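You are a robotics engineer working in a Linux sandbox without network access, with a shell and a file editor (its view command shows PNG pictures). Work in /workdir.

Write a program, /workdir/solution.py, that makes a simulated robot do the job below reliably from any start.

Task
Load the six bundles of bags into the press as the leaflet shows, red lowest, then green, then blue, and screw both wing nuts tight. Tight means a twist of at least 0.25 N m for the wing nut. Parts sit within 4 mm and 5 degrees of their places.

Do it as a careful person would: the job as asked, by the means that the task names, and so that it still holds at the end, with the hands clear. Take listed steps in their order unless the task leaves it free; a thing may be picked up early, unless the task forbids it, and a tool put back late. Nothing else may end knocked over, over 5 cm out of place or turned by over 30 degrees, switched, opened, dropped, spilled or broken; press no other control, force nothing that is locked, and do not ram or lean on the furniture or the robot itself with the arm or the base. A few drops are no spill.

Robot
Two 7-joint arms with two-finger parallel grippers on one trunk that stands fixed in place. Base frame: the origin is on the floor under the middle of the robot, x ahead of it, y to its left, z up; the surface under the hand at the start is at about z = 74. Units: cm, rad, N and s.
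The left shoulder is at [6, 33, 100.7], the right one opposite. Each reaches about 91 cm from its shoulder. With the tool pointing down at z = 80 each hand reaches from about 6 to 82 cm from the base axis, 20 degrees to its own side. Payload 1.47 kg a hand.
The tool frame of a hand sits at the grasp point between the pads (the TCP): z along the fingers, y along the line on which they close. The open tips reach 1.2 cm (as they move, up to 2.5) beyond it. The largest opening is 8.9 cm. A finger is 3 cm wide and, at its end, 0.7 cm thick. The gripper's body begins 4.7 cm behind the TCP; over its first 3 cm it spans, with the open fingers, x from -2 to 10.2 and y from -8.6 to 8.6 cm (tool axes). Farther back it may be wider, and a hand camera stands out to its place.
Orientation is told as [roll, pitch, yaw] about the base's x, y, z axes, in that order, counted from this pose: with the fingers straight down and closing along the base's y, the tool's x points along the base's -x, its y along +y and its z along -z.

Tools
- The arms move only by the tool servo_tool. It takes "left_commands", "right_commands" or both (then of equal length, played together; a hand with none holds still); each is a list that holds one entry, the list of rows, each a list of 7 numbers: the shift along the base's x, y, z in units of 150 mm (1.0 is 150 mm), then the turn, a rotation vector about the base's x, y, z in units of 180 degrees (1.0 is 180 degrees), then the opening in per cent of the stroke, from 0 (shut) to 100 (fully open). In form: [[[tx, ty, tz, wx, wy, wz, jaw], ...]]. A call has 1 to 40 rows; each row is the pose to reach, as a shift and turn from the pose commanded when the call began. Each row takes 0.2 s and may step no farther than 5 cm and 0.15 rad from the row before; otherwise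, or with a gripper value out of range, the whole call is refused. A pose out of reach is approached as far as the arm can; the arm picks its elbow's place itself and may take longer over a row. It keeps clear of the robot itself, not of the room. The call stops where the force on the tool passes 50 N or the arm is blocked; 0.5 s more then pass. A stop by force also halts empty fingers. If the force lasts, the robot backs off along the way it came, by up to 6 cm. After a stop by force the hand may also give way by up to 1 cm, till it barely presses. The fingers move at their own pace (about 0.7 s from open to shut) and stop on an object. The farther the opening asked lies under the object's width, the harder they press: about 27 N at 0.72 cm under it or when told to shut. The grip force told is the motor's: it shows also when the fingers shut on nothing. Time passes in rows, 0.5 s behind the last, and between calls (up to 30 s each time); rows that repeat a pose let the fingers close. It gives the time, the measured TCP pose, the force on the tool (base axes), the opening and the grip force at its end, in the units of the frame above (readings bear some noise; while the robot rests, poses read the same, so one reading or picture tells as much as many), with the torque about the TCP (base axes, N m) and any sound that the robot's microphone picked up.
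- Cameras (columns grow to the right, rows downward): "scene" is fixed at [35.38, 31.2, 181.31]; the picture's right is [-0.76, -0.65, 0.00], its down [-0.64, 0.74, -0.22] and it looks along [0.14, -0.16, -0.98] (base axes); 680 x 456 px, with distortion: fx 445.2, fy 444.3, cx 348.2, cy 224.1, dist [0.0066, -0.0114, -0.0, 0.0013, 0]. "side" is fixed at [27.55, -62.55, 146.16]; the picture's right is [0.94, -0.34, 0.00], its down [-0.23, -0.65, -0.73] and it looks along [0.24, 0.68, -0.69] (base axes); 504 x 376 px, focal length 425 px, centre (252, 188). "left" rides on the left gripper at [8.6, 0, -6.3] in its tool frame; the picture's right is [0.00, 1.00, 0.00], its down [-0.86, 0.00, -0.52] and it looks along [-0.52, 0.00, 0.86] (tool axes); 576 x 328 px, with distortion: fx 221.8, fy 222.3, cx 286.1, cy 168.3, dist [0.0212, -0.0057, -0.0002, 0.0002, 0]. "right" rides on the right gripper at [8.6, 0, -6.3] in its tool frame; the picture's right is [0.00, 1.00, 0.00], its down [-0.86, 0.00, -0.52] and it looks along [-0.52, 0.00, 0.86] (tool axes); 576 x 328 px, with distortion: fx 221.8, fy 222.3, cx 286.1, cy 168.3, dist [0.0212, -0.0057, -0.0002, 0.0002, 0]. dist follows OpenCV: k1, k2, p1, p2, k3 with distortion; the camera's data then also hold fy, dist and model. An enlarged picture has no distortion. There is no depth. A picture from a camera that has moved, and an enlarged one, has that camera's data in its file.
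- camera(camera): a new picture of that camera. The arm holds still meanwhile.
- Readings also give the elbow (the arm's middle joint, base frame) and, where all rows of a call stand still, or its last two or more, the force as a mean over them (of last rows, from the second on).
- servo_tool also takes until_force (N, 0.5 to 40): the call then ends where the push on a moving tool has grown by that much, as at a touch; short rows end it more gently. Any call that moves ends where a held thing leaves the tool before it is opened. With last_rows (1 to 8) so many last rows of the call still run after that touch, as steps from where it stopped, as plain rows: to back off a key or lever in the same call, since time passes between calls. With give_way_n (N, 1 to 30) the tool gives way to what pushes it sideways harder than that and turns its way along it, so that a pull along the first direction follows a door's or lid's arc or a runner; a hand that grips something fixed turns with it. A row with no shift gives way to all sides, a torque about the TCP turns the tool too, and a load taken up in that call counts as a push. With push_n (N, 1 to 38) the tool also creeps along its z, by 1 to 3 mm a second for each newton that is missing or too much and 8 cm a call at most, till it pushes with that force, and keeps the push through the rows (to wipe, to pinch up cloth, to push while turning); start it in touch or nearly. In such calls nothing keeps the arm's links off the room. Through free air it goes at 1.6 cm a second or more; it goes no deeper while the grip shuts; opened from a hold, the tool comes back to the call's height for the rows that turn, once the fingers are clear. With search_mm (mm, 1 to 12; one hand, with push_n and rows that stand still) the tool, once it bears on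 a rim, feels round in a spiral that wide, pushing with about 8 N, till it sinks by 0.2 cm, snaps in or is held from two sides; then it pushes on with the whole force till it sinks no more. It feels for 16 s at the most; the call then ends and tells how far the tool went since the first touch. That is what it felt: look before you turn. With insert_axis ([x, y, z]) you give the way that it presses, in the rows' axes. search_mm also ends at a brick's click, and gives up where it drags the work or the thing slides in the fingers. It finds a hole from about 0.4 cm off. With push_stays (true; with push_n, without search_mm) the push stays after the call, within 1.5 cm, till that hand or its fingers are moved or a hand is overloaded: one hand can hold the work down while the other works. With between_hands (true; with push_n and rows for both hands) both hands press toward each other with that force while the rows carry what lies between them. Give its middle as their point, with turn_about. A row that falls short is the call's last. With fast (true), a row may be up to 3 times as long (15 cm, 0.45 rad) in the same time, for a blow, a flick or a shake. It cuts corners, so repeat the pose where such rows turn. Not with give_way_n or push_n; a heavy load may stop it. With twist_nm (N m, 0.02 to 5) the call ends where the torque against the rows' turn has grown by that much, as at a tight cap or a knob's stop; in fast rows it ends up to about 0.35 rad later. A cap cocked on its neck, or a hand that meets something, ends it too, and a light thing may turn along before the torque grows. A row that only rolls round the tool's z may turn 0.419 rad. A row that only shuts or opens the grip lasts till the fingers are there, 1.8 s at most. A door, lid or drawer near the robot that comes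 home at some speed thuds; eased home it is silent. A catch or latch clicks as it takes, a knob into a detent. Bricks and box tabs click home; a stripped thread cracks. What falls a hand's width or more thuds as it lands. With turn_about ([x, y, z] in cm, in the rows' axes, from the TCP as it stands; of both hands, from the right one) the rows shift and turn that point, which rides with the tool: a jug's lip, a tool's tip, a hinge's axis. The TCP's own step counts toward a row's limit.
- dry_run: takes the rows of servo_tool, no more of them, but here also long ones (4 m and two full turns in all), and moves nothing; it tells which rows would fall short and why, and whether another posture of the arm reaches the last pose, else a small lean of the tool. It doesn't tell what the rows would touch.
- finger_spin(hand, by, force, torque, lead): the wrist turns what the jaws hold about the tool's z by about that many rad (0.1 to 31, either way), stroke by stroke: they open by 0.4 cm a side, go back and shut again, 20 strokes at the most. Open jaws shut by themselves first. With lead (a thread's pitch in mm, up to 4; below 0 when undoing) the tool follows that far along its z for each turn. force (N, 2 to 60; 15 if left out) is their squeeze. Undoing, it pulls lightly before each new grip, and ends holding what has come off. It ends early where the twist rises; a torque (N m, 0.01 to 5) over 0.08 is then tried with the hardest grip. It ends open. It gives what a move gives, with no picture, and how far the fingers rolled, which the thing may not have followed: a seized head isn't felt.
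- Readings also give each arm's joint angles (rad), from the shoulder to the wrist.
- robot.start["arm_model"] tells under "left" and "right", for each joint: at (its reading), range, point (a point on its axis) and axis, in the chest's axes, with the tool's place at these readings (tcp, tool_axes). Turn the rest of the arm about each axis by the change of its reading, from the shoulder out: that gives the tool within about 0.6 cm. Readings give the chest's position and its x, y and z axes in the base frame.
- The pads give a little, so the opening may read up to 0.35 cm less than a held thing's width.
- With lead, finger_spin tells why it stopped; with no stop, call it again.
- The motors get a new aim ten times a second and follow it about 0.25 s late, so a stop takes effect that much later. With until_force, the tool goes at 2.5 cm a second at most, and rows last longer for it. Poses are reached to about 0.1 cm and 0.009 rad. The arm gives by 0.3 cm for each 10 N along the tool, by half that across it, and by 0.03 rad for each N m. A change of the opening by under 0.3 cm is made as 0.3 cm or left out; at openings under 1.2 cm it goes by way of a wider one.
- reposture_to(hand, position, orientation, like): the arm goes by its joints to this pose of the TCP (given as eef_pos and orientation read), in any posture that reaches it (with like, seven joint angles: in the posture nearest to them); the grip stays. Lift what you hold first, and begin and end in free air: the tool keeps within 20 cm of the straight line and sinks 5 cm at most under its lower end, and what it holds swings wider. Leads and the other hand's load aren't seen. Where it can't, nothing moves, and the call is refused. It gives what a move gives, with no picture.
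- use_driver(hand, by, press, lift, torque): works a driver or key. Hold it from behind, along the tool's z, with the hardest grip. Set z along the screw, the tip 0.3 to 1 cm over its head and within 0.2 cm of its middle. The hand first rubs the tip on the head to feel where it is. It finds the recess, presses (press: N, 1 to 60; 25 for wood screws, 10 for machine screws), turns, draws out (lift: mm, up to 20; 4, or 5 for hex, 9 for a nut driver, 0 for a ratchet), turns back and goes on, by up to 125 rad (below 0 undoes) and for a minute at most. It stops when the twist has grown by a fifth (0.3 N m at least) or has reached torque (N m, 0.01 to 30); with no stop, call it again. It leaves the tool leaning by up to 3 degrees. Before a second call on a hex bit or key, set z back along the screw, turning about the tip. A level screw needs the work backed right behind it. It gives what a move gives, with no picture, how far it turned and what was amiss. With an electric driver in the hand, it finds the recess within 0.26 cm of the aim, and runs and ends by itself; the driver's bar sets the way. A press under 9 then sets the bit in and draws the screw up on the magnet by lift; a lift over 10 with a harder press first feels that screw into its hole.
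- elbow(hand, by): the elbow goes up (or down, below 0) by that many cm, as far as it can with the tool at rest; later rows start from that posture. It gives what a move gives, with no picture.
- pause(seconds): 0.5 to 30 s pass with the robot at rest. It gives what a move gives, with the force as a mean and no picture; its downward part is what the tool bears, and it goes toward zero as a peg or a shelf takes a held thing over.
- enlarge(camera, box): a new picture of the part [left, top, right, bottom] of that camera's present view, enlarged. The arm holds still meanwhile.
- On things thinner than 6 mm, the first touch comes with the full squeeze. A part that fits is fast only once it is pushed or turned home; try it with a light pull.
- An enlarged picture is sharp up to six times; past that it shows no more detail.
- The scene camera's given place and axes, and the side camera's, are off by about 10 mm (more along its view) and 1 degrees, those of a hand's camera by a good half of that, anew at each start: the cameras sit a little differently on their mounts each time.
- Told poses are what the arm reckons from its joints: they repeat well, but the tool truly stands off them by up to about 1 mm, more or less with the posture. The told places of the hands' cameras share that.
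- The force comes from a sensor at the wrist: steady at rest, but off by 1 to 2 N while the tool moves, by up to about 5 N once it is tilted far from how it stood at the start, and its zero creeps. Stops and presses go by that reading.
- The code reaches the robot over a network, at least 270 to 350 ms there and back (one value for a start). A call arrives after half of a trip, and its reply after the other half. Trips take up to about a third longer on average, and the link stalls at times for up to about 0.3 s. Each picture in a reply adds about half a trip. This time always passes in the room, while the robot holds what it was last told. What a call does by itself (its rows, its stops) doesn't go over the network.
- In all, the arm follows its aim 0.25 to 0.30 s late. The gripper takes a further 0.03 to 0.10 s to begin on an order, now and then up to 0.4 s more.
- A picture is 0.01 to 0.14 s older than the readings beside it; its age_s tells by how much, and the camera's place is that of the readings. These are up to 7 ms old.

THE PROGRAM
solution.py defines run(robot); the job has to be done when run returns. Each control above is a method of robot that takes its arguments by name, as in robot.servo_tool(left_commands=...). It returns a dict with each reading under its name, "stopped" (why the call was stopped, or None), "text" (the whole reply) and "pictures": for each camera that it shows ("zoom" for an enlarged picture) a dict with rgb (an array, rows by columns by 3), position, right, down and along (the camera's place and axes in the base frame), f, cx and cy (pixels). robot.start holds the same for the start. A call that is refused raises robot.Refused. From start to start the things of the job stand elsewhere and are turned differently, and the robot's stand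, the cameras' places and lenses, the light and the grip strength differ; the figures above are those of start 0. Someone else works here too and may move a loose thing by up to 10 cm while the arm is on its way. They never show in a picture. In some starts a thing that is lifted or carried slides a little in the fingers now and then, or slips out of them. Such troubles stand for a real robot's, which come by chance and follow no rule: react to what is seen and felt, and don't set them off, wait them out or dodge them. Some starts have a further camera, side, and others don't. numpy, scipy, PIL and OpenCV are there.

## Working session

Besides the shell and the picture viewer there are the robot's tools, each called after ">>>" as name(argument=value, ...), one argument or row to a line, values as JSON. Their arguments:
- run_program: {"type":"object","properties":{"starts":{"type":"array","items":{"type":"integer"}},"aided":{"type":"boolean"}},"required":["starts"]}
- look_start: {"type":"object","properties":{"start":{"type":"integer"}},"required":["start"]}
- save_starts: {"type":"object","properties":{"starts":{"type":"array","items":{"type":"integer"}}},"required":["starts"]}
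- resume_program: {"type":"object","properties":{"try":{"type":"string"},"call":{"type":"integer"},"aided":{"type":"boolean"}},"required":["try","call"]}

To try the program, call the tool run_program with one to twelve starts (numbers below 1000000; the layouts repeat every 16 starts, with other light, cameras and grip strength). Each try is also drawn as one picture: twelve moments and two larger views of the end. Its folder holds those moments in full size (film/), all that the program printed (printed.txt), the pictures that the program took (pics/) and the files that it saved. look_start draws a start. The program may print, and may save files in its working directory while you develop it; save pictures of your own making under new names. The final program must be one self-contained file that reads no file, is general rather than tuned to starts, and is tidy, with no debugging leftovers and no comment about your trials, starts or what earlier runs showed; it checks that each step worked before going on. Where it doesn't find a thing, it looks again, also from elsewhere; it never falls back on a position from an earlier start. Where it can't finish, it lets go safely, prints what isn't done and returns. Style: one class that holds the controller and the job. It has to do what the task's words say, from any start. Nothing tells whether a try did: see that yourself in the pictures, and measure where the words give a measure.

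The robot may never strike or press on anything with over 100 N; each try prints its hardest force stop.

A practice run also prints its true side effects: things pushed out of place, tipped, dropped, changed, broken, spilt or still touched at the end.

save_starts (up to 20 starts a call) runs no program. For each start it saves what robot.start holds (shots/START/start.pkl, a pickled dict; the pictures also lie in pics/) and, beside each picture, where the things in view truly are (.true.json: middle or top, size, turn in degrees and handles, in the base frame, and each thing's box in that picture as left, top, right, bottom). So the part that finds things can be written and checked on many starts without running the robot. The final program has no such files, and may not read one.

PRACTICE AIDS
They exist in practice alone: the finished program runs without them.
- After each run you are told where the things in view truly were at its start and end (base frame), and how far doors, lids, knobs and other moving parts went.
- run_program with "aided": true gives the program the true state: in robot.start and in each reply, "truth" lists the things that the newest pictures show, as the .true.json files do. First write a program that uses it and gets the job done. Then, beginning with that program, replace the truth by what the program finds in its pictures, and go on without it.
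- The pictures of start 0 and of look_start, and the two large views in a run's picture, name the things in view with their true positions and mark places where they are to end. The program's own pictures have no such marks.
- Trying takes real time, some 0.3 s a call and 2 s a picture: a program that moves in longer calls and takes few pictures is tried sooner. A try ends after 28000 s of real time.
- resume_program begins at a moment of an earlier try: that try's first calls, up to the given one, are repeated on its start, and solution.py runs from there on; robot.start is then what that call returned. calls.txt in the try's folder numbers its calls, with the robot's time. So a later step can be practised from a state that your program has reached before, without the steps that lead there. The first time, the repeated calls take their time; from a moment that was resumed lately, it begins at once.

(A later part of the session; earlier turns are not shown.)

```bash
cd /workdir; cat src/f_plan.py
```

```text
    # ------------------------------------------------------------ choosing what to carry, how and where

    def loose(self, name=None):
        return [part for part in self.parts if part.seat is None and part.name != "strip" and name in (None, part.name)]

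    def table_places(self, part):
        """A few free places on the table, handy for both arms, where the part may wait."""
        shape, things, places, chosen = KINDS[part.name].shape, self.things(part), [], []
        rest = ON_ITS_SIDE[part.name] @ flat(0, 0, 0, roll_of(part.pose)) if lies(part.pose) else UPRIGHT
        later = sum(self.things_when_due(part), [])
        handy, along = self.bed.pose[:3, 3] - (14, 0, 0), bearing(self.bed.pose[:3, 0])
        points = level_grid((30, -40), (66, 50), TABLE, 3).reshape(-1, 3)
        for point in points[np.argsort(np.linalg.norm(points - handy, axis=1))]:
            if len(chosen) < 3 and all(np.linalg.norm(point - other) > 11 for other in chosen + [part.pose[:3, 3]]):
                here = []
                for angle in np.arange(8) * np.pi / 4:
                    pose = flat(*point, along + angle) @ rest
                    if pose[0, 2] > -0.3 and self.clearances(shape, pose, things)[1:].min() > 2.2:
                        here.append(Record(pose=pose, seat=None, threaded=False, rise=HOVER,
                                           cost=0.05 * np.linalg.norm(point - handy) + abs(np.sin(angle))))
                if here and self.pick_cost(part.name, here[0].pose, later, EASY) < EASY:
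                    chosen.append(point)
                    places += here
        return places

    def asides(self, arm, name, goals):
        """How far beside the rods a load has to hover so that the camera sees their tips past it."""
        cameras = goals[:, :3, :3] @ arm.mount[:3, 3]
        away = -(cameras + 0.5 * goals[:, :3, 0]) * (1, 1, 0)
        if name not in LET_GO:
            across = self.bed.pose[:3, 1]
            away = np.outer((away - 2 * heading(bearing(self.bed.pose[:3, 3] - arm.chain.points[0]))) @ across, across)
        away /= np.linalg.norm(away, axis=1)[:, None] + 1e-9
        needed = 1.55 * (KINDS[name].shape.size[1] / 2 + 1) + 0.4 * (cameras * away).sum(1)
        return away * np.maximum(needed, 0)[:, None]

    def carrying_options(self, arm, part, places):
        """Every way for this arm to bring the part to one of the places: (least cost, function that works it out)."""
        shape, things = KINDS[part.name].shape, self.things(part)
        if arm.load is part:
            how, grips, bounds = arm.hold, [arm.grip], np.zeros(1)
        else:
            how = hold_for(part.name, part.pose)
            hands, costs = grasps(part.name, part.pose)
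            bounds, pick = self.way_finder(arm, hands, HOVER, how.width + 1.2, things)
            grips, bounds = [inverse(hand) @ part.pose for hand in hands], bounds + costs
        pairs = [(number, place, place.pose @ inverse(grips[number]))
                 for number in np.flatnonzero(np.isfinite(bounds)) for place in places]
        pairs = [pair for pair in pairs if pair[2][2, 2] < 0.1]
        if not pairs:
            return []
        goals = np.array([goal for _, _, goal in pairs])
        put_bounds, put = self.way_finder(arm, goals, places[0].rise, how.width + 0.6, things, shape,
                                          self.asides(arm, part.name, goals) * places[0].threaded)
        poor_sight = 3 * np.maximum(0, goals[:, 2, :3] @ arm.mount[:3, 2] + 0.82) * (places[0].seat is not None)

        def work_out(pair):
            number, place, _ = pairs[pair]
            plan = Record(arm=arm, part=part, hold=how, grip=grips[number], place=place, cost=place.cost + poor_sight[pair])
            if arm.load is not part:
                plan.pick = pick(number)
                plan.cost += costs[number] + plan.pick.cost
            if plan.cost < np.inf:
                plan.put = put(pair, plan.grip)
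                plan.cost += plan.put.cost
            return plan

        return [(bounds[number] + place.cost + poor_sight[pair] + put_bounds[pair], partial(work_out, pair))
                for pair, (number, place, _) in enumerate(pairs)]

    def best_plan(self, parts, places):
        """The best way to bring one of the parts to one of the places; None if there is none."""
        options = []
        for part, arm in product(parts, self.arms):
            strays = [(KINDS[other.name].shape, other.pose) for other in self.loose() if other is not part]
            free = [place for place in places if self.clearances(KINDS[part.name].shape, place.pose, strays)[2:].min(initial=9) > 0]
            if all(each.load is None for each in self.arms) or arm.load is part:
                options += self.carrying_options(arm, part, free)
        return self.cheapest(options)

    def pick_cost(self, name, pose, things, limit=np.inf):
        """How hard it would be to pick a part at this pose from among these things; it stops at an easy way."""
        how, best = hold_for(name, pose), np.inf
        hands, _ = grasps(name, pose)
        for arm in sorted(self.arms, key=lambda arm: np.linalg.norm(arm.chain.points[0] - pose[:3, 3])):
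            bounds, way = self.way_finder(arm, hands, HOVER, how.width + 1.2, things)
            for number in np.argsort(bounds):
                if bounds[number] < min(best, limit):
                    best = min(best, way(number).cost)
                if best < EASY:
                    return best
        return best

    def things_when_due(self, part):
        """What will stand about when the part is due: the things beside the press, and the stack so far."""
        names = [layer.name for layer in LAYERS]
        due = len(names) - 1 - names[::-1].index(part.name)
        gone = [other for other in self.loose() if other.name not in names[due:]]
        stack = [(KINDS[layer.name].shape, self.bed.pose @ seat) for layer in LAYERS[:due] for seat in layer.seats]
        return self.things(part, *gone, *self.stack[1:]), stack

    def slides(self, part):
        """Shifts along the table after which the part can be picked up, or slid on to where it can.

        Each comes with the loose parts that are in its way.
        """
        shape, others = KINDS[part.name].shape, [other for other in self.loose() if other is not part]
        fixed = self.things(part, *others)
        home, found = bearing(self.bed.pose[:3, 3] * (0, 1, 0) - part.pose[:3, 3]), []

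        def room(things, legs, first):
            corners = np.cumsum([np.zeros(3), *legs], 0)
            steps = np.concatenate([np.linspace(a, b, int(np.linalg.norm(b - a)) + 1) for a, b in zip(corners, corners[1:])])
            rooms = [self.clearances(shape, shifted(part.pose, step), things)[first:].min(initial=9) for step in steps]
            return min(rooms) - min(0.6, rooms[0] - 0.1), rooms[-1]

        ways = [[length * heading(home + angle * DEG)]
                for length, angle in [(0, 0), *product((2.5, 5, 8, 12, 16), range(-100, 101, 25))]]
        ways += [[aside * heading(angle * DEG), length * heading(np.pi)]
                 for aside, angle, length in product((4, 8, 12, 16, 20), (-120, -90, -70, 70, 90, 120), (10, 16))]
        for legs in ways:
            if room(fixed, legs, 1)[0] > 0:
                rooms = [room([(KINDS[other.name].shape, other.pose)], legs, 2) for other in others]
                blockers = [other for other, (under_way, at_end) in zip(others, rooms) if under_way < 0 or at_end < 1.2]
                cost = np.linalg.norm(legs, axis=1).sum() + 10 * len(legs) + 15 * len(blockers) + 3 * max(0, legs[0][0])
                if blockers or legs[0].any():
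                    found += [(cost, legs, blockers, 12 * DEG, EASY), (cost + 25, legs, blockers, 0, 2 * EASY)]
        for _, legs, blockers, twist, limit in sorted(found, key=lambda each: each[0]):
            end, things = shifted(part.pose, sum(legs)), self.things(part, *blockers)
            twists = {0, -twist, twist} if legs[0].any() and not is_round(part.name, lies(end)) else {0}
            if all(self.pick_cost(part.name, turned(end, UP * angle, end[:3, 3]), things, limit) < limit for angle in twists):
                yield legs[0], blockers

    def stroke_options(self, part, hands, costs, shift, opening, manner):
        """The ways in which an arm can come down to one of the hand poses and make this shift from there."""
        things, options = self.things(part), []

        def work_out(arm, way, number):
            down = way(number)
            if down.cost == np.inf:
                return down
            end = shifted(down.goal, shift)
            waypoints = [pose[None] for pose in (down.goal, end, shifted(end, UP * HOVER), down.high)]
            (path,), (cost,) = self.follow(arm, down.path[-1:], waypoints, (6, 3, 5))
            cost += costs[number] + down.cost + max(self.hand_risk(hand, opening, things) for hand in forward(arm.chain, path)[0])
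            return Record(arm=arm, part=part, down=down, shift=shift, opening=opening, manner=manner,
                          cost=cost if self.arm_clearance(arm, path, things).min() > 1.2 else np.inf)

        for arm in self.arms:
            bounds, way = self.way_finder(arm, np.array(hands), HOVER, opening, things)
            options += [(bound, partial(work_out, arm, way, number)) for number, bound in enumerate(bounds + costs)]
        return options

    def dragging_options(self, part, shift):
        """The ways to slide a part under the fingertips or, if it has no flat top, between them."""
        shape, pinch = KINDS[part.name].shape, lies(part.pose) or part.name == "nut"
        point = apply(part.pose, shape.middle)
        point[2] = floor_under(part.name, part.pose) + (0.1 if pinch else shape.size[2])
        opening = 2 * shape.radius + 0.6 if pinch else 2.4 if "bundle" in part.name else 0
        hands, costs = [], []
        for side, lean, short in product(np.arange(16) * np.pi / 8, np.array([-35, -20, 0, 20, 35, 45, 53]) * DEG, (0, 1)):
            ahead = bearing(part.pose[:3, 0]) + side
            if not short or pinch and lean > 0.7:
                hands.append(fingertips_on(point - short * heading(ahead), tool_axes(ahead, lean), min(opening, 2.4)))
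                costs.append(1.5 * abs(np.sin(2 * side)) * pinch + 4 * short)
        return self.stroke_options(part, hands, np.array(costs), shift, opening, "pinch" if pinch else "press")

    def pushing_options(self, part, shift, height, cost=0.0):
        """The ways to push a part with the shut fingers, their tips at this height."""
        shape, way = KINDS[part.name].shape, flat(0, 0, 0, bearing(shift))
        points, middle = apply(inverse(way) @ part.pose, shape.points), apply(inverse(way) @ part.pose, shape.middle)
        back = points[(np.abs(points[:, 1] - middle[1]) < 2.5) & (points[:, 2] > height - 0.5), 0].min(initial=middle[0])
        hands, costs = [], []
        for side, lean, roll in product(np.arange(12) * np.pi / 6, np.array([-35, 0, 25, 45]) * DEG, np.array([-25, 0, 25]) * DEG):
            hand = frame(axes=tool_axes(side, lean) @ turn([roll, 0, 0]))
            tips = apply(hand, gripper(0).fingers.points)
            lowest = tips[:, 2].min()
            tips = tips[tips[:, 2] - lowest < points[:, 2].max() - height + 0.3]
            front = tips[tips[:, 0] > tips[:, 0].max() - 0.4].mean(0)
            hands.append(way @ shifted(hand, (back - 0.6 - tips[:, 0].max(), middle[1] - front[1], height - lowest)))
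            costs.append(cost + lean ** 2 + 3 * roll ** 2 + abs(np.sin(2 * side)) + 0.5 * abs(np.cos(side)))
        return self.stroke_options(part, hands, np.array(costs), shift + 0.6 * way[:3, 0], 0, "push")

    def sliding_plan(self, part, shift):
        """How to slide a part along the table: by dragging it or, where there is no room for that, by pushing."""
        return self.cheapest(self.dragging_options(part, shift)) or self.cheapest(
            self.pushing_options(part, shift * min(1, 6 / np.linalg.norm(shift)), floor_under(part.name, part.pose) + 0.15))

    def toppling_plan(self, part):
        """How to push over a part that is askew, best toward where one of its faces looks and where there is room."""
        shape, things, options = KINDS[part.name].shape, self.things(part), []
        top = apply(part.pose, shape.points)[:, 2].max()
        for angle in np.arange(8) * np.pi / 4:
            shift = np.clip(top - TABLE, 3, 5) * heading(bearing(part.pose[:3, 2]) + angle)
            rooms = [self.clearances(shape, shifted(part.pose, share * shift), things)[1:].min() for share in (0.5, 1)]
            cost = 5 * abs(np.sin(angle)) + 1.5 * np.maximum(0, (0.5, 2.5) - np.array(rooms)).sum()
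            options += self.pushing_options(part, shift, max(top - 1, TABLE + 0.15), cost)
        return self.cheapest(options)

    def make_way(self, part, waiting=()):
        """Set the part aside, slide it, or do so with a part that is in its way. Tells whether anything was done."""
        part.moves += 1
        effort = self.pick_cost(part.name, part.pose, self.things(part))
        plan = self.best_plan([part], self.table_places(part)) if effort < np.inf else None
        for shift, blockers in islice(self.slides(part), 0 if plan and effort < EASY + self.mishaps else 4 if plan else 16):
            if blockers:
                if len(waiting) < 2 and blockers[0] not in waiting and self.make_way(blockers[0], (*waiting, part)):
                    return True
            elif sliding := self.sliding_plan(part, shift):
                self.slide(sliding)
                return True
        if plan:
            self.carry(plan)
        return bool(plan)

    def free_seats(self, layer):
        return [seat for seat in layer.seats if not any(np.allclose(part.seat[:3, 3], seat[:3, 3]) for part in self.stack)]

    def places_in(self, layer):
        """The free seats of a layer, at every turn that fits. `release` is where the hand lets go, in the bed's frame."""
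        turns, threaded, places = 18 if layer.name in LET_GO else 2, "bundle" not in layer.name, []
        for seat, number in product(self.free_seats(layer), range(turns)):
            seat = seat @ flat(0, 0, 0, 2 * np.pi * number / turns)
            release = shifted(seat, UP * (LET_GO.get(layer.name, seat[2, 3]) - seat[2, 3]))
            places.append(Record(pose=self.bed.pose @ release, seat=seat, release=release, threaded=threaded, cost=0.0,
                                 rise=ROD_TOP + 2.5 - release[2, 3] if threaded else HOVER))
        return places

    def bring(self, parts, places):
        """Carry one of the parts to one of the places, or else do something that makes this easier."""
        plan = self.best_plan(parts, places)
        if plan and (plan.cost < 2 * EASY or plan.part.moves > 1):
            return self.carry(plan)
        if not any(self.make_way(part) for part in ([plan.part] if plan else sorted(parts, key=lambda part: part.moves))):
            if not plan:
                self.doubt(parts[0])
                raise Mishap(f"there is no way to fetch a {parts[0].name}")
            self.carry(plan)
```

```bash
cd /workdir; cat src/g_carry.py
```

```text
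    # ------------------------------------------------------------ picking up and putting down

    def feel(self, arm, goal, pace=0.5):
        """Go toward the goal till the hand is there or bears on something. Gives how far above it the hand ends."""
        self.move(arm, goal, pace, until_force=2.5)
        self.check_hold(arm)
        return self.pose(arm)[2, 3] - goal[2, 3]

    def holds(self, arm):
        return arm.load is not None and self.gap(arm) > arm.hold.width - 0.6 and self.state[f"{arm.side}_grip_force"] > 1.0

    def check_hold(self, arm):
        if arm.load and not self.holds(arm):
            raise Mishap(f"the {arm.load.name} is not in the fingers")

    def look_at(self, arm, part):
        shape = KINDS[part.name].shape
        pose = self.pose(arm) @ arm.grip if arm.load is part else part.pose
        return self.look(arm, apply(pose, shape.middle), 2) if shape.radius < 4 else self.look(arm)

    def measure_resting(self, arm, part):
        """Measure a loose part afresh, unless the fingers hide it. Gives its change of pose."""
        view = self.look_at(arm, part)
        seen = self.resting(part.name, part.pose, [view], self.things(part))
        if not seen:
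            return np.eye(4)
        if seen.support < 0.68:
            self.parts.remove(part)
            self.take_stock(part.name, [view])
            self.mirages.append(part)
            raise Mishap(f"the {part.name} is not as it was")
        change, part.pose = seen.pose @ inverse(part.pose), seen.pose
        if change[2, 2] < np.cos(WING_DOWN / 2):
            raise Mishap(f"the {part.name} has rolled")
        return change

    def measure_grip(self, arm, view, doubt):
        """See how the load sits in the fingers."""
        hand, shape = self.pose(arm), KINDS[arm.load.name].shape
        spread = np.array([0.5, 0.1, 0.4, DEG, 6 * DEG, DEG])
        for wider in (1, 3):
            seen = fit([view], shape, hand @ shifted(arm.grip, arm.bias), doubt * spread * wider ** np.array([1, 0, 1, 0, 1, 0]), hand[:3, :3])
            if seen.support > 0.6:
                arm.grip = shifted(inverse(hand) @ seen.pose, -arm.bias)
                return
        raise Mishap(f"the {arm.load.name} can't be made out in the fingers")

    def allow_for_squeeze(self, arm):
        """A squeezed part looks smaller and so farther off: learn by how much, while its height is still known."""
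        hand, middle = self.pose(arm), KINDS[arm.load.name].shape.middle
        self.measure_grip(arm, self.look_at(arm, arm.load), 0.5)
        sight = apply(arm.grip, middle) - arm.mount[:3, 3]
        error = (apply(hand @ arm.grip, middle) - apply(arm.load.pose, middle))[2]
        arm.bias = sight * np.clip(error / min(hand[2, :3] @ sight, -3), -0.03, 0.06)
        arm.grip = shifted(arm.grip, -arm.bias)

    def measure_bed(self, arm, view, place):
        """Where the bed is for this arm: by the rods, or else by the tray that the place lies in, which has some play."""
        base = self.bed if place.threaded else next(part for part in self.stack[::-1] if "bundle" not in part.name)
        blockers = self.things(base) + [(KINDS[arm.load.name].shape, self.pose(arm) @ arm.grip)]
        shape, spread = KINDS[base.name].shape, [0.24, 0.24, 0.12, 0.2 * DEG, 0.2 * DEG, 0.9 * DEG]
        if place.threaded:
            shape, spread = ROD_ENDS, [0.2, 0.2, 0.02, 0.02 * DEG, 0.02 * DEG, 0.4 * DEG]
        for wider in (1, 3):
            seen = fit([view], shape, arm.bed @ base.seat, np.multiply(spread, (wider, wider, 1, 1, 1, wider)), blockers=blockers)
            near = apart(seen.pose, arm.bed @ base.seat, shape) < 0.6
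            if seen.points > (50 if near else 300) and seen.support > (0.48 if near else 0.8):
                if base is self.bed:
                    arm.bed = seen.pose
                return seen.pose @ inverse(base.seat)
        return arm.bed

    def descend(self, arm, way, opening):
        """Take the empty hand along a way till it hovers over the goal."""
        self.park(self.other(arm))
        self.set_opening(arm, opening)
        self.travel(arm, way.path[0])
        arm.way = way
        self.move(arm, shifted(way.goal, UP * way.rise))

    def approach(self, arm, part, way, opening):
        """Hover over a resting part and measure it afresh. Gives the way's goal, put right for that."""
        self.descend(arm, way, opening)
        goal = self.measure_resting(arm, part) @ way.goal
        self.move(arm, shifted(goal, UP * way.rise))
        return goal

    def withdraw(self, arm):
        """Go straight up, and back to where the arm's way began."""
        if arm.way:
            height = arm.way.goal[2, 3] + arm.way.rise - self.pose(arm)[2, 3]
            if height > 0.5:
                self.lift(arm, height, pace=1.5)
            self.move(arm, arm.way.high)
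            arm.way = None

    def pick(self, plan):
        arm, part = plan.arm, plan.part
        goal = self.approach(arm, part, plan.pick, plan.hold.width + 1.2)
        left, before = self.feel(arm, goal), part.pose
        self.measure_resting(arm, part)
        if left > 0.3 or apart(before, part.pose, KINDS[part.name].shape) > 0.8:
            raise Mishap(f"the fingers don't fit around the {part.name}")
        self.mirages = []
        arm.load, arm.hold, arm.grip, arm.bias = part, plan.hold, inverse(self.pose(arm)) @ part.pose, np.zeros(3)
        self.set_opening(arm, plan.hold.width - plan.hold.squeeze)
        self.check_hold(arm)
        if part.name == "buffer":
            self.allow_for_squeeze(arm)
        self.lift(arm, 3, pace=0.7)
        self.withdraw(arm)
        self.check_hold(arm)

    def see_load(self, plan, doubt):
        """Check that the load sits in the fingers as planned. Gives the view."""
        view = self.look_at(plan.arm, plan.part)
        self.measure_grip(plan.arm, view, doubt)
        if apart(plan.arm.grip, plan.grip, KINDS[plan.part.name].shape) > 0.8:
            raise Mishap(f"the {plan.part.name} has shifted in the fingers")
        return view

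    def wrench(self, arm):
        """The force on the hand and, in N cm, the torque about the upright through the bed's middle."""
        force, torque = (np.array(self.state[f"{arm.side}_ft_{which}"]) for which in ("force", "torque"))
        return np.r_[force, 100 * torque[2] + np.cross((self.pose(arm) - arm.bed)[:3, 3], force)[2]]

    def eased(self, arm, aim, unloaded):
        """The aim for a plate on the rods, moved away from where they press on the sides of its holes."""
        *force, torque = self.wrench(arm) - unloaded
        along, across, _ = force @ arm.bed[:3, :3]
        pushes = np.array([along, (across + torque / ROD) / 2, (across - torque / ROD) / 2])
        along, one, two = 0.1 * np.tanh(pushes / 0.7) + pushes / 70
        say("ease", pushes.round(1))
        return shifted(turned(aim, UP * (one - two) / (2 * ROD), arm.bed[:3, 3]), arm.bed[:3, :2] @ (along, (one + two) / 2))

    def sink(self, arm, aim, beyond, ledges):
        """Go down till the load bears on something, slowly near the ledges. Gives how far above the aim it ends."""
        start = self.pose(arm)
        heights = [start[2, 3] - aim[2, 3]] * 2
        while heights[-1] > -beyond:
            ahead = [heights[-1] - ledge - 0.4 for ledge in (*ledges, 0) if heights[-1] > ledge - 0.6 or ledge == 0]
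            heights.append(max(-beyond, heights[-1] - np.clip(min(ahead), 0.12, 3)))
        twist = turn_of(aim[:3, :3] @ start[:3, :3].T)
        self.play(arm, [((aim - start)[:3, 3] + UP * height, twist, arm.opening) for height in heights[1:]], until_force=2.5)
        self.check_hold(arm)
        return self.pose(arm)[2, 3] - aim[2, 3]

    def lower(self, arm, goal, place):
        """Lower the load to its place. Where it catches, lift it a little and try again a hair aside."""
        ledges = [top - place.release[2, 3] for top in (ROD_TOP, SHOULDER) if top > place.release[2, 3]] if place.threaded else []
        slack, beyond = (0.4, 0.1) if place.threaded else (0.12, 0.6) if place.seat is not None else (0.5, 0.8)
        aim, centre, caught, tries, unloaded = goal, goal, np.inf, 0, self.wrench(arm)
        while (height := self.sink(arm, aim, beyond, ledges)) > slack + min(0.15, 0.04 * tries):
            say("height", round(height, 2))
            if height < caught - 0.8:
                centre, caught, tries = aim, height, 0
            tries += 1
            if tries > 12:
                arm.load.misses += 1
                raise Mishap(f"the {arm.load.name} does not go down to its place")
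            on_rods = len(ledges) == 2 and height < ledges[0] - 1.5
            aim = shifted(centre, (0.14 if on_rods else 0.095 * np.sqrt(tries)) * heading(2.4 * tries))
            self.move(arm, shifted(aim, UP * (height + 0.55)), pace=0.3)
            if on_rods and np.abs((self.wrench(arm) - unloaded) / (1, 1, np.inf, ROD)).max() > 0.7:
                aim = centre = self.eased(arm, aim, unloaded)
        say("height", round(height, 2))

    def deliver(self, plan):
        arm, part, way, place = plan.arm, plan.part, plan.put, plan.place
        self.park(self.other(arm))
        self.travel(arm, way.path[0])
        self.check_hold(arm)
        self.see_load(plan, 1.0)
        arm.way, goal = way, place.pose @ inverse(arm.grip)
        self.move(arm, shifted(goal, UP * way.rise + way.aside))
        if place.seat is not None:
            bed = self.measure_bed(arm, self.see_load(plan, 0.6), place)
            goal = bed @ place.release @ inverse(arm.grip)
            self.move(arm, shifted(goal, UP * way.rise), pace=2)
        self.lower(arm, goal, place)
        part.pose, part.misses, arm.load = place.pose, 0, None
        self.set_opening(arm, arm.hold.width + 0.6)
        self.lift(arm, 2, pace=0.7)
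        self.lift(arm, way.rise - 2, pace=2)
        if place.seat is not None:
            self.check_seat(arm, part, place, bed)
        self.withdraw(arm)

    def check_seat(self, arm, part, place, bed):
        """Count the part as loaded if it is seen in its seat. The beam may rock, and the rings with it."""
        shape, rocking = KINDS[part.name].shape, part.name in LET_GO
        seat = bed @ (place.release if part.name == "nut" else place.seat)
        spread = [0.2, 0.2, 0.4 if rocking else 0.15, 1.5 * DEG, 1.5 * DEG, (0.01 if is_round(part.name) else 8 if rocking else 2) * DEG]
        for attempt in range(3):
            if attempt:
                self.withdraw(arm)
                self.face(arm, seat[:3, 3], 22, variety=attempt)
            view = self.look(arm, apply(seat, shape.middle), 2 + attempt) if rocking else self.look(arm)
            seen = fit([view], shape, seat, spread, blockers=self.things(part))
            if seen.support > 0.55 and seen.points > 40:
                break
        else:
            self.parts.remove(part)
            raise Mishap(f"the {part.name} can't be made out in its seat")
        offset = apply(seen.pose, shape.middle) - apply(seat, shape.middle)
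        change = turn_of(seen.pose[:3, :3] @ seat[:3, :3].T)
        askew = np.linalg.norm(change[:2] if rocking else change)
        say("seat", part.name, round(seen.support, 2), seen.points, offset.round(2), round(askew / DEG, 1))
        limits = (0.45, 1.1, 12 * DEG) if rocking else (0.4, 0.6, 7 * DEG) if place.threaded else (0.28, 0.15, 2.2 * DEG)
        part.pose = self.bed.pose @ inverse(bed) @ seen.pose
        if (np.array([np.hypot(*offset[:2]), offset[2], askew]) > limits).any():
            raise Mishap(f"the {part.name} is not in its seat")
        part.seat = place.seat
        self.stack.append(part)

    def carry(self, plan):
        if plan.arm.load is None:
            self.pick(plan)
        self.deliver(plan)

    def slide(self, plan):
        """Drag or push a part, and see where it has got to."""
        arm, part, middle = plan.arm, plan.part, KINDS[plan.part.name].shape.middle
        goal = self.approach(arm, part, plan.down, plan.opening)
        if plan.manner == "press":
            if 0.2 < self.feel(arm, shifted(goal, -UP * 0.8)) < 1.4:
                self.move(arm, shifted(self.pose(arm), plan.shift), pace=0.5, push_n=4, insert_axis=[0, 0, -1])
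        elif self.feel(arm, goal) < 0.5:
            if plan.manner == "pinch":
                self.set_opening(arm, 0.6)
                self.lift(arm, 0.25)
            self.move(arm, shifted(self.pose(arm), plan.shift), pace=0.5, until_force=6)
            self.set_opening(arm, plan.opening)
        self.withdraw(arm)
        self.parts.remove(part)
        before = apply(part.pose, middle)
        self.search(before + plan.shift)
        if any(np.linalg.norm(apply(other.pose, middle) - before) < 0.3 * np.linalg.norm(plan.shift) for other in self.loose(part.name)):
            raise Mishap(f"the {part.name} did not slide along")

    def recover(self):
        """After a mishap: get the hands clear, and find out what is held and where the loose parts now are."""
        self.state = self.robot.pause(seconds=1.0)
        arm = max(self.arms, key=lambda arm: (arm.way is not None, arm.load is not None, self.pose(arm)[0, 3]))
        near = self.pose(arm)[:3, 3]
        if arm.load and not self.holds(arm):
            self.parts.remove(arm.load)
            arm.load = None
            self.set_opening(arm, arm.hold.width + 0.6)
        self.withdraw(arm)
        if not arm.load:
            self.search(near)
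```

```bash
cd /workdir; cat src/h_nuts.py src/i_job.py; cat dev/h.py dev/f1.py
```

```text
    # ------------------------------------------------------------ turning the wing nuts

    def way_to_nut(self, nut):
        """The arm that can best turn a nut on its rod, with its way down to it."""
        place, things, options = (self.bed.pose @ nut.seat)[:3, 3] + UP * OVER_NUT, self.things(nut), []

        def work_out(arm, side):
            hands = [frame(place, tool_axes(side - roll))[None] for roll in (0, -2.2, 0, 1.7)]
            way = self.way_finder(arm, hands[0], 5.5, AROUND_WINGS, things)[1](0)
            if way.cost == np.inf:
                return way
            (path,), (cost,) = self.follow(arm, way.path[-1:], hands, (8, 8, 6))
            room = self.arm_clearance(arm, path, things).min()
            cost += max(self.hand_risk(hand, AROUND_WINGS, things) for hand in forward(arm.chain, path[8::2])[0])
            return Record(arm=arm, way=way, cost=way.cost + cost + 0.5 * max(0, 4 - room) if room > 1.2 else np.inf)

        for arm, aside in product(self.arms, (0, 0.4, -0.4)):
            options.append((abs(aside), partial(work_out, arm, bearing(place - arm.chain.points[0]) + aside)))
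        plan = self.cheapest(options)
        if not plan:
            raise Mishap("there is no way to reach a wing nut")
        return plan.arm, plan.way

    def measure_nut(self, arm, nut):
        """See how high a nut is on its rod and which way its wings point."""
        view, best = self.look_at(arm, nut), Record(support=0.0)
        for yaw in np.array([0, 30, -30, 60, -60, 90]) * DEG:
            seen = fit([view], KINDS["nut"].shape, nut.pose @ flat(0, 0, 0, yaw), [0.15, 0.15, 0.2, DEG, DEG, 12 * DEG],
                       blockers=self.things(nut))
            best = max(best, seen, key=lambda each: each.support)
            if best.support > 0.8:
                break
        if best.support < 0.6:
            raise Mishap("a wing nut can't be made out on its rod")
        nut.pose = flat(*best.pose[:3, 3], bearing(best.pose[:3, 0]))

    def rolled(self, arm):
        """How far the hand has rolled clockwise from the middle of its range."""
        return wrap(bearing(arm.way.goal[:3, 0]) - bearing(self.pose(arm)[:3, 0]))

    def roll_to(self, arm, roll, pace, **options):
        angle = roll - self.rolled(arm)
        count = min(38, int(abs(angle) / pace) + 1)
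        shares = np.r_[np.arange(1, count + 1) / count, 1]
        return self.play(arm, [(np.zeros(3), -UP * angle * share, arm.opening) for share in shares], **options)

    def straddle(self, arm, nut):
        """Bring the open fingers to either side of the nut's hub, rolled back for a stroke."""
        wings = wrap(bearing(arm.way.goal[:3, 0]) - bearing(nut.pose[:3, 0]) + 0.6, np.pi) - 0.6
        self.roll_to(arm, wings, 0.35)
        self.measure_nut(arm, nut)
        side = bearing(self.pose(arm)[:3, 0])
        side += wrap(bearing(nut.pose[:3, 0]) - side, np.pi)
        if self.feel(arm, frame(nut.pose[:3, 3] + UP * OVER_NUT, tool_axes(side))) > 0.3:
            raise Mishap("the fingers don't fit around a wing nut")

    def stroke(self, arm, nut):
        """Turn the nut as far as the wrist goes, or till it is tight. Gives the angle, and whether it is tight."""
        grip, begin, unloaded, tight = inverse(self.pose(arm)) @ nut.pose, self.rolled(arm), self.twist(arm), False
        try:
            self.set_opening(arm, 0.9)
            if not 1.5 < self.gap(arm) < 2.3:
                raise Mishap("the fingers don't hold a wing nut by its hub")
            for _ in range(4):
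                if tight or self.rolled(arm) > np.pi / 2 - 0.1 or not self.roll_to(arm, np.pi / 2, 0.1, push_n=2.5, twist_nm=0.2):
                    break
                tight = any(self.nudge(arm) - unloaded > TIGHT for _ in range(10))
            return self.rolled(arm) - begin, tight
        finally:
            nut.pose = self.pose(arm) @ grip
            self.set_opening(arm, AROUND_WINGS)

    def nudge(self, arm):
        """Roll on by a hair. Gives the twist that the hand then bears at rest."""
        self.play(arm, [(np.zeros(3), -UP * 0.013, arm.opening)] * 3)
        say("twist", round(self.twist(arm), 3), "at", round(self.rolled(arm), 3))
        return self.twist(arm)

    def twist(self, arm):
        return self.state[f"{arm.side}_ft_torque"][2]

    def screw(self, nut):
        """Run a nut down to its seat, or a turn farther if it is there. Gives the angle, and whether it is tight."""
        arm, way = self.way_to_nut(nut)
        self.descend(arm, way, AROUND_WINGS)
        self.measure_nut(arm, nut)
        total, tight, top = 0.0, False, nut.pose[2, 3]
        for _ in range(18):
            self.straddle(arm, nut)
            height = nut.pose[2, 3] - TABLE - nut.seat[2, 3]
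            say("nut height", round(height, 2), "turned", round(total, 2))
            if total > 5 and height < 0.03:
                break
            angle, tight = self.stroke(arm, nut)
            total += angle
            if tight:
                break
        self.withdraw(arm)
        if total > 25 and top - nut.pose[2, 3] < 0.2:
            raise Mishap("a wing nut does not run down its rod")
        return total, tight

    # ------------------------------------------------------------ the job

    def held(self):
        return [arm.load for arm in self.arms if arm.load]

    def set_down(self, part):
        plan = self.best_plan([part], self.table_places(part))
        if not plan:
            raise Mishap(f"there is no place to put the {part.name}")
        self.deliver(plan)

    def lay_flat(self):
        """Push over a part that has come to rest askew. Tells whether there was none."""
        for part in self.loose():
            if askew(part.name, part.pose) and not self.held():
                plan = self.toppling_plan(part)
                if not plan:
                    self.doubt(part)
                    raise Mishap(f"a {part.name} can't be laid flat")
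                self.slide(plan)
                return False
        return True

    def clear_around_press(self):
        """Set aside a part that the growing stack would put out of reach. Tells whether there was none."""
        for part in self.held():
            self.set_down(part)
        for part in self.loose():
            if np.linalg.norm((part.pose - self.bed.pose)[:2, 3]) < 28 and part.moves < 2:
                others, stack = self.things_when_due(part)
                effort = self.pick_cost(part.name, part.pose, others + stack)
                if effort >= EASY and effort > self.pick_cost(part.name, part.pose, others) + 0.5 and self.make_way(part):
                    return False
        return True

    def advance(self, layer):
        """Take one step toward filling the layer. Tells whether it is full."""
        held, places = self.held(), self.places_in(layer)
        fallen = [part for part in self.loose()
                  if beside(KINDS["bed"].shape, self.bed.pose, apply(part.pose, KINDS[part.name].shape.points), -0.3).any()]
        if held:
            plan = places and held[0].name == layer.name and held[0].misses < 2 and self.best_plan(held, places)
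            self.deliver(plan) if plan else self.set_down(held[0])
        elif fallen and not (places and fallen[0].name == layer.name):
            if not self.make_way(fallen[0]):
                self.doubt(fallen[0])
                raise Mishap(f"a {fallen[0].name} can't be taken off the press")
        elif places and not self.loose(layer.name):
            raise Mishap(f"a {layer.name} is missing")
        elif places:
            self.bring(fallen[:1] or self.loose(layer.name), places)
        return not self.free_seats(layer)

    def tighten(self):
        """Work on the wing nuts by turns, which keeps the beam level. Tells whether both are tight."""
        nuts = [part for part in self.stack if part.name == "nut"]
        nut, other = nuts[::-1] if self.visits % 2 == 0 else nuts
        angle, nut.tight = self.screw(nut)
        self.visits += 1
        say("visit", round(angle, 2), nut.tight)
        return nut.tight and other.tight and angle < 0.7

    def persist(self, step, tries):
        """Repeat a step till it tells that its work is done, getting over mishaps on the way."""
        trouble, self.mishaps = None, 0
        for _ in range(tries):
            if self.state["time_s"] > PATIENCE:
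                raise Mishap("it takes too long")
            try:
                if trouble and self.clutter is not None:
                    self.recover()
                trouble = None
                if self.lay_flat() and step():
                    return
            except Mishap as mishap:
                print(f"Trouble: {mishap}.")
                say("MISHAP", mishap)
                trouble, self.mishaps = mishap, self.mishaps + 1
                if self.mishaps > 11:
                    break
        raise trouble or Mishap("nothing that was tried has helped")

    def leave(self):
        """Put down what is held, and take the hands away from the work."""
        for arm in self.arms:
            with suppress(Mishap):
                self.withdraw(arm)
                if self.holds(arm):
                    self.set_down(arm.load)
            with suppress(Mishap):
                if self.holds(arm):
                    above = self.pose(arm)
                    self.move(arm, shifted(above, UP * (TABLE - above[2, 3])), pace=0.8, until_force=2.5)
                    self.set_opening(arm, arm.hold.width + 0.6)
                    self.move(arm, above)
            arm.load = None
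            with suppress(Mishap):
                self.park(arm)

    def run(self):
        steps = [("finding the parts", self.survey, 3), ("making room around the press", self.clear_around_press, 16),
                 *((f"loading the {layer.name} layer", partial(self.advance, layer), 36) for layer in LAYERS),
                 ("tightening the wing nuts", self.tighten, 16)]
        for number, (_, step, tries) in enumerate(steps):
            try:
                self.persist(step, tries)
            except Mishap as mishap:
                if step != self.clear_around_press:
                    print(f"Giving up, as {mishap}. Not done: {', '.join(name for name, *_ in steps[number:])}.")
                    break
        else:
            print("The press is loaded and both wing nuts are tight.")
        self.leave()


def run(robot):
    PressLoader(robot).run()


# ---- dev harness: logs calls and fits, dumps the world after each step
import pickle, time, traceback, os, sys, json
np.set_printoptions(precision=2, suppress=True, linewidth=170)
TN={'press bed':'bed','press board':'board','top board':'top board','press beam':'beam','red banded bundle':'red bundle','green banded bundle':'green bundle','blue banded bundle':'blue bundle','rubber buffer':'buffer','washer':'washer','wing nut':'nut'}
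class Counting:
    limit = 1100
    def __init__(s, robot, start, n): s.r, s.start, s.n, s.truth, s.Refused, s.quiet = robot, start, n, None, robot.Refused, True
    def __getattr__(s, k):
        f = getattr(s.r, k)
        def g(**kw):
            try: r = f(**kw)
            except s.Refused as e:
                say('REFUSED', k, e, {a: np.round(b, 2).tolist() if not isinstance(b, str) else b for a, b in kw.items() if 'commands' not in a}); raise
            s.n += 1
            if s.n > s.limit: raise RuntimeError('call limit')
            if 'truth' in r and r['truth']: s.truth = r['truth']
            opts = {a: b for a, b in kw.items() if 'commands' not in a and a not in ('position', 'orientation', 'like')}
            side = kw.get('hand') or ('left' if 'left_commands' in kw else 'right')
            line = f"{s.n} {k} {opts}"
            if side + '_eef_pos' in r:
                line += f" t={r['time_s']} {side[0]} p={np.array(r[side+'_eef_pos'])} F={np.array(r[side+'_ft_force'])} T={np.array(r[side+'_ft_torque'])} gap={r[side+'_finger_gap']} g={r[side+'_grip_force']}"
            if r.get('stopped'): line += f" STOP {r['stopped']}"
            extra = [l for l in r.get('text', '').split('\n') if l and not l.startswith(('left_', 'right_', 'time_s', 'chest'))]
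            open('log.txt', 'a').write(line + '\n' + ''.join('      | ' + l[:300] + '\n' for l in extra if k not in ('camera', 'enlarge')))
            return r
        return g
def say(*a):
    line = ' '.join(str(x) for x in a); open('log.txt', 'a').write('## ' + line + '\n')
def ft(P, arm): return np.array(P.state[arm.side + '_ft_force']), np.array(P.state[arm.side + '_ft_torque'])
def p6(T): return f'{T[:3,3]} {np.degrees(turn_of(T[:3,:3])).round(1)}'
import types
def convert(x, to, memo):
    if id(x) in memo: return memo[id(x)]
    if isinstance(x, (Record, types.SimpleNamespace)):
        y = memo[id(x)] = to(); vars(y).update({k: convert(v, to, memo) for k, v in vars(x).items()}); return y
    if type(x) in (list, tuple): return type(x)(convert(v, to, memo) for v in x)
    if type(x) is dict: return {k: convert(v, to, memo) for k, v in x.items()}
    return x
def save(obj, path): pickle.dump(convert(obj, types.SimpleNamespace, {}), open(path, 'wb'))
def load(path): return convert(pickle.load(open(path, 'rb')), Record, {})
def dump(P, tag=''):
    d = {k: v for k, v in P.__dict__.items() if k != 'robot' and not callable(v)}
    if d['clutter'] is not None: d['clutter'] = d['clutter'].astype(np.float16)
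    d['state'] = {k: v for k, v in d['state'].items() if k != 'pictures'}
    save(dict(world=d, start={k: v if k != 'pictures' else {n: {a: b[:] if a == 'x' else b if a != 'rgb' else np.zeros(b.shape[:2] + (0,)) for a, b in pic.items()} for n, pic in v.items()} for k, v in P.robot.start.items()}), f'w{P.robot.n:04d}.pkl')
    say('dump', P.robot.n, tag)
def restore(robot, path, n):
    D = load(path)
    P = PressLoader.__new__(PressLoader); P.__dict__.update(D['world'])
    for a in P.arms:
        vars(a).setdefault('bed', P.bed.pose)
    vars(P).setdefault('mirages', []); P.random, P.mishaps = np.random.default_rng(0), 0; P.clutter = P.clutter.astype(float)
    P.robot = Counting(robot, D['start'], n)
    P.state = P.robot.pause(seconds=0.5)
    return P
def instrument(P, keep=True):
    global fit
    plain = fit
    def logged(views, shape, pose, spread, axes=np.eye(3), blockers=(), searches=(1, 0.3)):
        r = plain(views, shape, pose, spread, axes, blockers, searches)
        name = next((k for k, v in KINDS.items() if v.shape is shape), 'rods')
        mid = apply(r.pose, shape.middle); t = ''
        tr = [x for x in (P.robot.truth or []) if TN.get(x.get('name')) == name and 'centre' in x]
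        if tr:
            x = min(tr, key=lambda x: np.linalg.norm(np.array(x['centre']) - mid))
            t = f" vs truth {mid - np.array(x['centre'])} yaw {np.degrees(bearing(r.pose[:3,0])):.1f}/{x.get('yaw')}"
        say(f'fit {name} sup {r.support:.2f} n {r.points} moved {mid - apply(pose, shape.middle)} {np.degrees(turn_of(r.pose[:3,:3] @ pose[:3,:3].T)).round(1)}{t}')
        if keep:
            os.makedirs('fits', exist_ok=True); v = views[0]
            k = len(os.listdir('fits'))
            save(dict(view=Record(rgb=v.rgb, focal=v.focal, centre=v.centre, pose=v.pose, blockers=v.blockers), name=name, pose=pose, spread=spread, axes=axes, blockers=list(blockers), result=r), f'fits/{P.robot.n:04d}_{k}.pkl')
        return r
    fit = logged
def fill(P, layers):
    for layer in layers:
        fails = 0
        for _ in range(16):
            if not P.free_seats(layer): break
            try:
                P.advance(layer); dump(P, layer.name); P.mishaps = 0
            except Mishap as e:
                say('MISHAP', e); print(P.robot.n, 'MISHAP', e); fails += 1; P.mishaps += 1
                if fails > 5: raise
                P.recover(); dump(P, 'recovered')

def run(robot):
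    P = PressLoader(Counting(robot, robot.start, 0)); P.robot.limit = 1150
    for name in ('survey', 'clear_around_press', 'advance', 'tighten', 'recover'):
        def wrapped(*a, plain=getattr(P, name), name=name):
            r = plain(*a); dump(P, name + ' ' + ' '.join(x.name for x in a))
            if name == 'survey': instrument(P)
            return r
        setattr(P, name, wrapped)
    try: P.run()
    except Exception:
        say(traceback.format_exc()); print(traceback.format_exc()[-400:])
    print('calls', P.robot.n, 'time', P.state['time_s'])
```

```bash
cd /workdir/dev; cat lg; cat q10.py; cat f3.py; W=200 ./lg 027_start73 55 90 | cut -c1-220 | head -90
```

```text
#!/bin/bash
# lg run [from] [to]: compact log
f=/workdir/runs/$1/log.txt; grep -v "joints allow\||  *stopped in row" $f | awk -v a=${2:-0} -v b=${3:-99999} '{ if ($1+0>0) n=$1+0; if (n>=a && n<=b) print }' | sed -e "s/servo_tool //; s/STOP stopped in row \([0-9]*\) ([a-z]* hand): the force on the tool changed by as much.*/TOUCH r\1/; s/  */ /g; s/{} //; s/'//g" | cut -c1-${W:-190}
from vw import *
import os
run=sys.argv[1]; ims=[]
for n in map(int,sys.argv[2:]):
    F=[load(f) for f in sorted(glob.glob(f'/workdir/runs/{run}/fits/{n:04d}_*.pkl'),key=lambda f:int(f[:-4].split('_')[-1]))]
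    b=max(F,key=lambda f:f['result'].support*f['result'].points**.3); sh=KINDS[b['name']].shape; v=b['view']; r=b['result']
    print(n,[(round(f['result'].support,2),f['result'].points,f['result'].pose[2,:3].round(2).tolist()) for f in F[:5]])
    pt=apply(r.pose,sh.middle); h=int(1.3*sh.radius*v.focal[0]/np.linalg.norm(pt-v.pose[:3,3]))
    for items in ((),[(sh,r.pose)]):
        im=cv2.resize(crop(v,pt,h,3,items),(200,200),interpolation=cv2.INTER_AREA); cv2.putText(im,str(n),(2,14),0,.5,(255,255,255)); ims.append(im)
cv2.imwrite('/tmp/a.png',grid(ims,6))

def run(robot):
    P = PressLoader(Counting(robot, robot.start, 0)); P.robot.limit = 1150
    rng = np.random.default_rng(int(abs(robot.start['left_eef_pos'][1]) * 100))
    for name in ('survey', 'clear_around_press', 'advance', 'recover', 'slide'):
        def wrapped(*a, plain=getattr(P, name), name=name):
            if name == 'slide': say('SLIDE', a[0].manner, a[0].part.name, a[0].shift, round(a[0].cost, 1), a[0].part.pose[2, :3])
            r = plain(*a); dump(P, name + ' ' + ' '.join(getattr(x, 'name', '') for x in a))
            if name == 'survey': instrument(P)
            return r
        setattr(P, name, wrapped)
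    P.tighten = lambda: True
    plain_withdraw = P.withdraw; count = {}
    def withdraw(arm):
        if arm.load and arm.way and P.holds(arm) and sys._getframe(1).f_code.co_name == 'pick' and count.get(arm.load.name, 0) < 2 \
                and rng.random() < {'beam': 0.7, 'board': 0.1, 'top board': 0.1}.get(arm.load.name, 0.33):
            count[arm.load.name] = count.get(arm.load.name, 0) + 1
            mode = rng.random(); z = np.zeros(3); long = arm.load.name == 'beam' or 'bundle' in arm.load.name
            if mode < 0.5 and not long:
                P.lift(arm, arm.way.goal[2, 3] + arm.way.rise - P.pose(arm)[2, 3], pace=1.5)
                shift = (arm.way.high - P.pose(arm))[:3, 3] * rng.random()
            else:
                plain_withdraw(arm)
                d = (P.bed.pose - P.pose(arm))[:3, 3] * (1, 1, 0); shift = d * min(1, 30 / np.linalg.norm(d)) * rng.uniform(0.0, 0.6 if long else 0.9)
            n = int(np.linalg.norm(shift) / 3) + 1
            say('TESTDROP', arm.load.name, round(mode, 2)); print('testdrop', arm.load.name, P.robot.n)
            if long:
                back = P.pose(arm); axis = (back @ arm.grip)[:3, int(arm.load.name != 'beam')]
                sign = np.sign(np.cross(axis, back[:3, 2]) @ (back[:3, 3] - arm.chain.points[0]))
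                P.move(arm, shifted(turned(back, sign * axis * 1.0, back[:3, 3]), shift))
                P.set_opening(arm, arm.hold.width + 2.5)
                P.move(arm, back)
            else:
                P.play(arm, [(shift * k / n, z, arm.opening if k < n - 1 else arm.hold.width + 0.7) for k in range(1, n + 1)] + [(shift, z, arm.hold.width + 0.7)])
            raise Mishap('test drop')
        plain_withdraw(arm)
    P.withdraw = withdraw
    try: P.run()
    except Exception:
        say(traceback.format_exc()); print(traceback.format_exc()[-400:])
    print('calls', P.robot.n, 'time', P.state['time_s'])
55 reposture_to {hand: left} t=166.3 l p=[ 64.63 12.54 103.99] F=[ 0.4 0. -0.3] T=[0. 0.05 0. ] gap=3.76 g=0.2
56 t=168.8 l p=[68.32 11.24 84.89] F=[ 0.3 0.2 -0.3] T=[-0.03 0.05 -0.01] gap=3.76 g=0.0
57 enlarge {camera: left, box: [141, 64, 429, 228]}
## fit buffer sup 0.97 n 126 moved [-0.09 -0.04 -0.01] [ 0. -0. -0.] vs truth [ 0.05 0. -0.01] yaw -0.0/165.0
58 t=170.9 l p=[68.24 11.16 84.89] F=[ 0.4 0.2 -0.2] T=[-0.03 0.07 -0.01] gap=3.76 g=0.2
59 {until_force: 2.5} t=175.2 l p=[68.23 11.24 76.83] F=[ 0.2 0.2 -0.1] T=[-0.03 0.03 0. ] gap=3.76 g=0.1
60 enlarge {camera: left, box: [140, 136, 428, 300]}
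## fit buffer sup 0.98 n 126 moved [-0.02 -0.03 0.04] [-0. -0. -0.] vs truth [ 0.04 -0.03 0.03] yaw -0.0/165.0
61 t=177.3 l p=[68.23 11.23 76.84] F=[ 0.3 0.4 -0.1] T=[-0.07 0.05 0. ] gap=2.4 g=5.6
62 enlarge {camera: left, box: [141, 137, 429, 301]}
## fit buffer sup 0.92 n 89 moved [-0.04 0.05 -0.05] [-0.1 -0.2 0. ] vs truth [ 0. 0.01 -0.02] yaw 0.1/165.0
63 t=180.1 l p=[68.26 11.2 79.83] F=[ 0.3 0. -0.6] T=[0. 0.05 0. ] gap=2.4 g=5.8
64 t=182.2 l p=[68.28 11.24 84.85] F=[ 0.3 0.4 -0.5] T=[-0.05 0.04 0. ] gap=2.4 g=5.6
65 t=184.7 l p=[ 64.49 12.54 104.01] F=[ 0.2 0.7 -0.8] T=[-0.1 0.03 0. ] gap=2.4 g=5.4
## TESTDROP buffer 0.57
66 t=186.2 l p=[ 62.9 8.92 104.02] F=[ 0.1 0.4 -0.3] T=[-0.06 0.01 0. ] gap=3.28 g=0.0
 | heard: thud
## MISHAP test drop
67 pause {seconds: 1.0} t=188.0 r p=[ 30.05 -37.97 110. ] F=[-0.2 -0.2 0.3] T=[ 0. -0.05 -0.01] gap=8.87 g=0.1
68 t=189.3 l p=[ 62.91 8.95 104.01] F=[ 0.1 0.4 -0.5] T=[-0.06 0.01 0. ] gap=3.28 g=0.1
69 t=191.0 l p=[ 62.91 8.95 104.01] F=[ 0.2 0.2 -0.3] T=[-0.02 0.03 0. ] gap=8.87 g=0.0
70 reposture_to {hand: left} t=193.3 l p=[ 59.51 10.54 104.96] F=[ 0.4 0.4 -0.4] T=[-0.06 0.02 -0.05] gap=8.87 g=0.0
71 camera {camera: left}
## fit buffer sup 0.97 n 123 moved [0.25 0.06 0. ] [-0. -0. 0.] vs truth [0.21 0.11 0. ] yaw 0.0/143.0
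## fit buffer sup 0.65 n 84 moved [-1.13 -0.11 0. ] [-0. -0. -0.] vs truth [-4.43 1.44 0. ] yaw -0.0/143.0
## fit buffer sup 0.64 n 83 moved [-0.1 0.14 0.04] [-1.4 -0.6 -0. ] vs truth [-4.53 1.58 0.04] yaw -0.0/143.0
## fit buffer sup 0.64 n 83 moved [-0.1 0.14 0.04] [-1.4 -0.6 -0. ] vs truth [-4.53 1.58 0.04] yaw -0.0/143.0
## fit buffer sup 0.77 n 127 moved [ 0.16 -0.06 0. ] [ 0. -0. 1.5] vs truth [-0.14 -0.01 0.4 ] yaw 91.5/143.0
## fit buffer sup 0.76 n 127 moved [ 0. -0.01 0.07] [ 0.5 -1.1 0.8] vs truth [-0.14 -0.02 0.47] yaw 92.2/143.0
## fit buffer sup 0.76 n 127 moved [ 0. -0.01 0.07] [ 0.5 -1.1 0.8] vs truth [-0.14 -0.02 0.47] yaw 92.2/143.0
## fit buffer sup 0.82 n 116 moved [-1.01 -0.09 0. ] [ 0. -0. 9.1] vs truth [-4.31 1.46 0.4 ] yaw 104.1/143.0
## dump 71 recover 
72 t=221.7 l p=[ 59.54 10.51 104.96] F=[ 0.1 0. -0.3] T=[-0.02 -0.01 -0.02] gap=3.81 g=0.0
73 reposture_to {hand: left} t=224.2 l p=[ 56.44 15.54 104. ] F=[ 0.1 0.1 -0.6] T=[-0.02 0.05 0. ] gap=3.81 g=0.1
74 t=226.7 l p=[64.88 12.58 87.27] F=[ 0.3 0.4 -0.2] T=[-0.06 0.05 0.02] gap=3.81 g=0.1
75 enlarge {camera: left, box: [140, 24, 428, 188]}
## fit buffer sup 0.98 n 126 moved [-0.16 -0.11 0.03] [-0. -0. 0.] vs truth [0.04 0. 0.04] yaw 0.0/143.0
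76 t=228.7 l p=[64.76 12.52 87.22] F=[-0.1 0.3 -0.4] T=[-0.05 0.01 0.02] gap=3.81 g=0.1
77 {until_force: 2.5} t=232.8 l p=[64.81 12.44 79.23] F=[ 0.1 0.2 -0.4] T=[-0.04 0.03 0.02] gap=3.81 g=0.2
78 enlarge {camera: left, box: [138, 124, 426, 288]}
## fit buffer sup 0.99 n 126 moved [-0. 0.01 -0.04] [-0. -0.1 0. ] vs truth [ 0.04 0.01 -0. ] yaw 0.0/143.0
79 t=235.5 l p=[64.75 12.39 79.32] F=[0. 0.4 0.3] T=[-0.08 0.03 0.02] gap=2.4 g=7.4
80 enlarge {camera: left, box: [138, 124, 426, 288]}
## fit buffer sup 0.86 n 94 moved [-0.07 -0.08 -0.11] [ 0.1 -0.1 -0. ] vs truth [-0.01 -0. -0.02] yaw 0.1/143.0
81 t=238.3 l p=[64.82 12.44 82.25] F=[ 0.3 0.4 -0.9] T=[-0.07 0.08 0.01] gap=2.4 g=7.6
82 t=240.4 l p=[64.81 12.44 87.26] F=[ 0.3 0.3 -0.8] T=[-0.05 0.08 0.01] gap=2.4 g=7.1
83 t=242.9 l p=[ 56.37 15.56 104.02] F=[-0.2 0.3 -0.8] T=[-0.04 0.01 0.02] gap=2.45 g=7.9
84 reposture_to {hand: left} t=245.4 l p=[ 48.08 1.73 104.01] F=[ 0.1 0.2 -0.6] T=[-0.01 0.03 0.01] gap=2.45 g=8.3
85 enlarge {camera: left, box: [139, 123, 427, 287]}
## fit buffer sup 0.28 n 121 moved [ 0.35 -0.94 -0.65] [ 1.5 0.8 -0.1] vs truth [-0.17 0.54 -0.48] yaw -89.8/25.0
## fit buffer sup 0.26 n 58 moved [ 0.4 -1.18 0.19] [-32.3 -11.8 -0.3] vs truth [-0.11 0.31 0.36] yaw -93.9/25.0
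## MISHAP the buffer cant be made out in the fingers
86 pause {seconds: 1.0} t=247.8 r p=[ 30.04 -37.97 110. ] F=[-0.2 -0.5 0. ] T=[ 0.04 -0.04 0. ] gap=8.87 g=0.0
## dump 86 recover 
87 reposture_to {hand: left} t=254.3 l p=[ 47.9 2.32 103.98] F=[ 0.1 0.3 -0.4] T=[-0.06 0. -0.01] gap=2.45 g=8.2
88 enlarge {camera: left, box: [139, 123, 427, 287]}
## fit buffer sup 0.57 n 104 moved [ 0.04 -0.06 -0.16] [22.3 8.8 -0.1] vs truth [ 0.65 -1.59 0.08] yaw 88.6/-155.0
## fit buffer sup 0.40 n 55 moved [-0.34 0.93 0.12] [30.3 11.2 -0. ] vs truth [ 0.28 -0.6 0.36] yaw 87.2/-155.0
## MISHAP the buffer cant be made out in the fingers
89 pause {seconds: 1.0} t=256.6 r p=[ 30.05 -37.98 110. ] F=[-0.1 -0.4 -0.1] T=[ 0.05 -0.02 -0.01] gap=8.87 g=0.1
## dump 89 recover 
90 reposture_to {hand: left} t=260.6 l p=[ 48.22 2.28 104. ] F=[ 0.2 0.2 -0.6] T=[-0.06 0.04 0. ] gap=2.45 g=8.1
```

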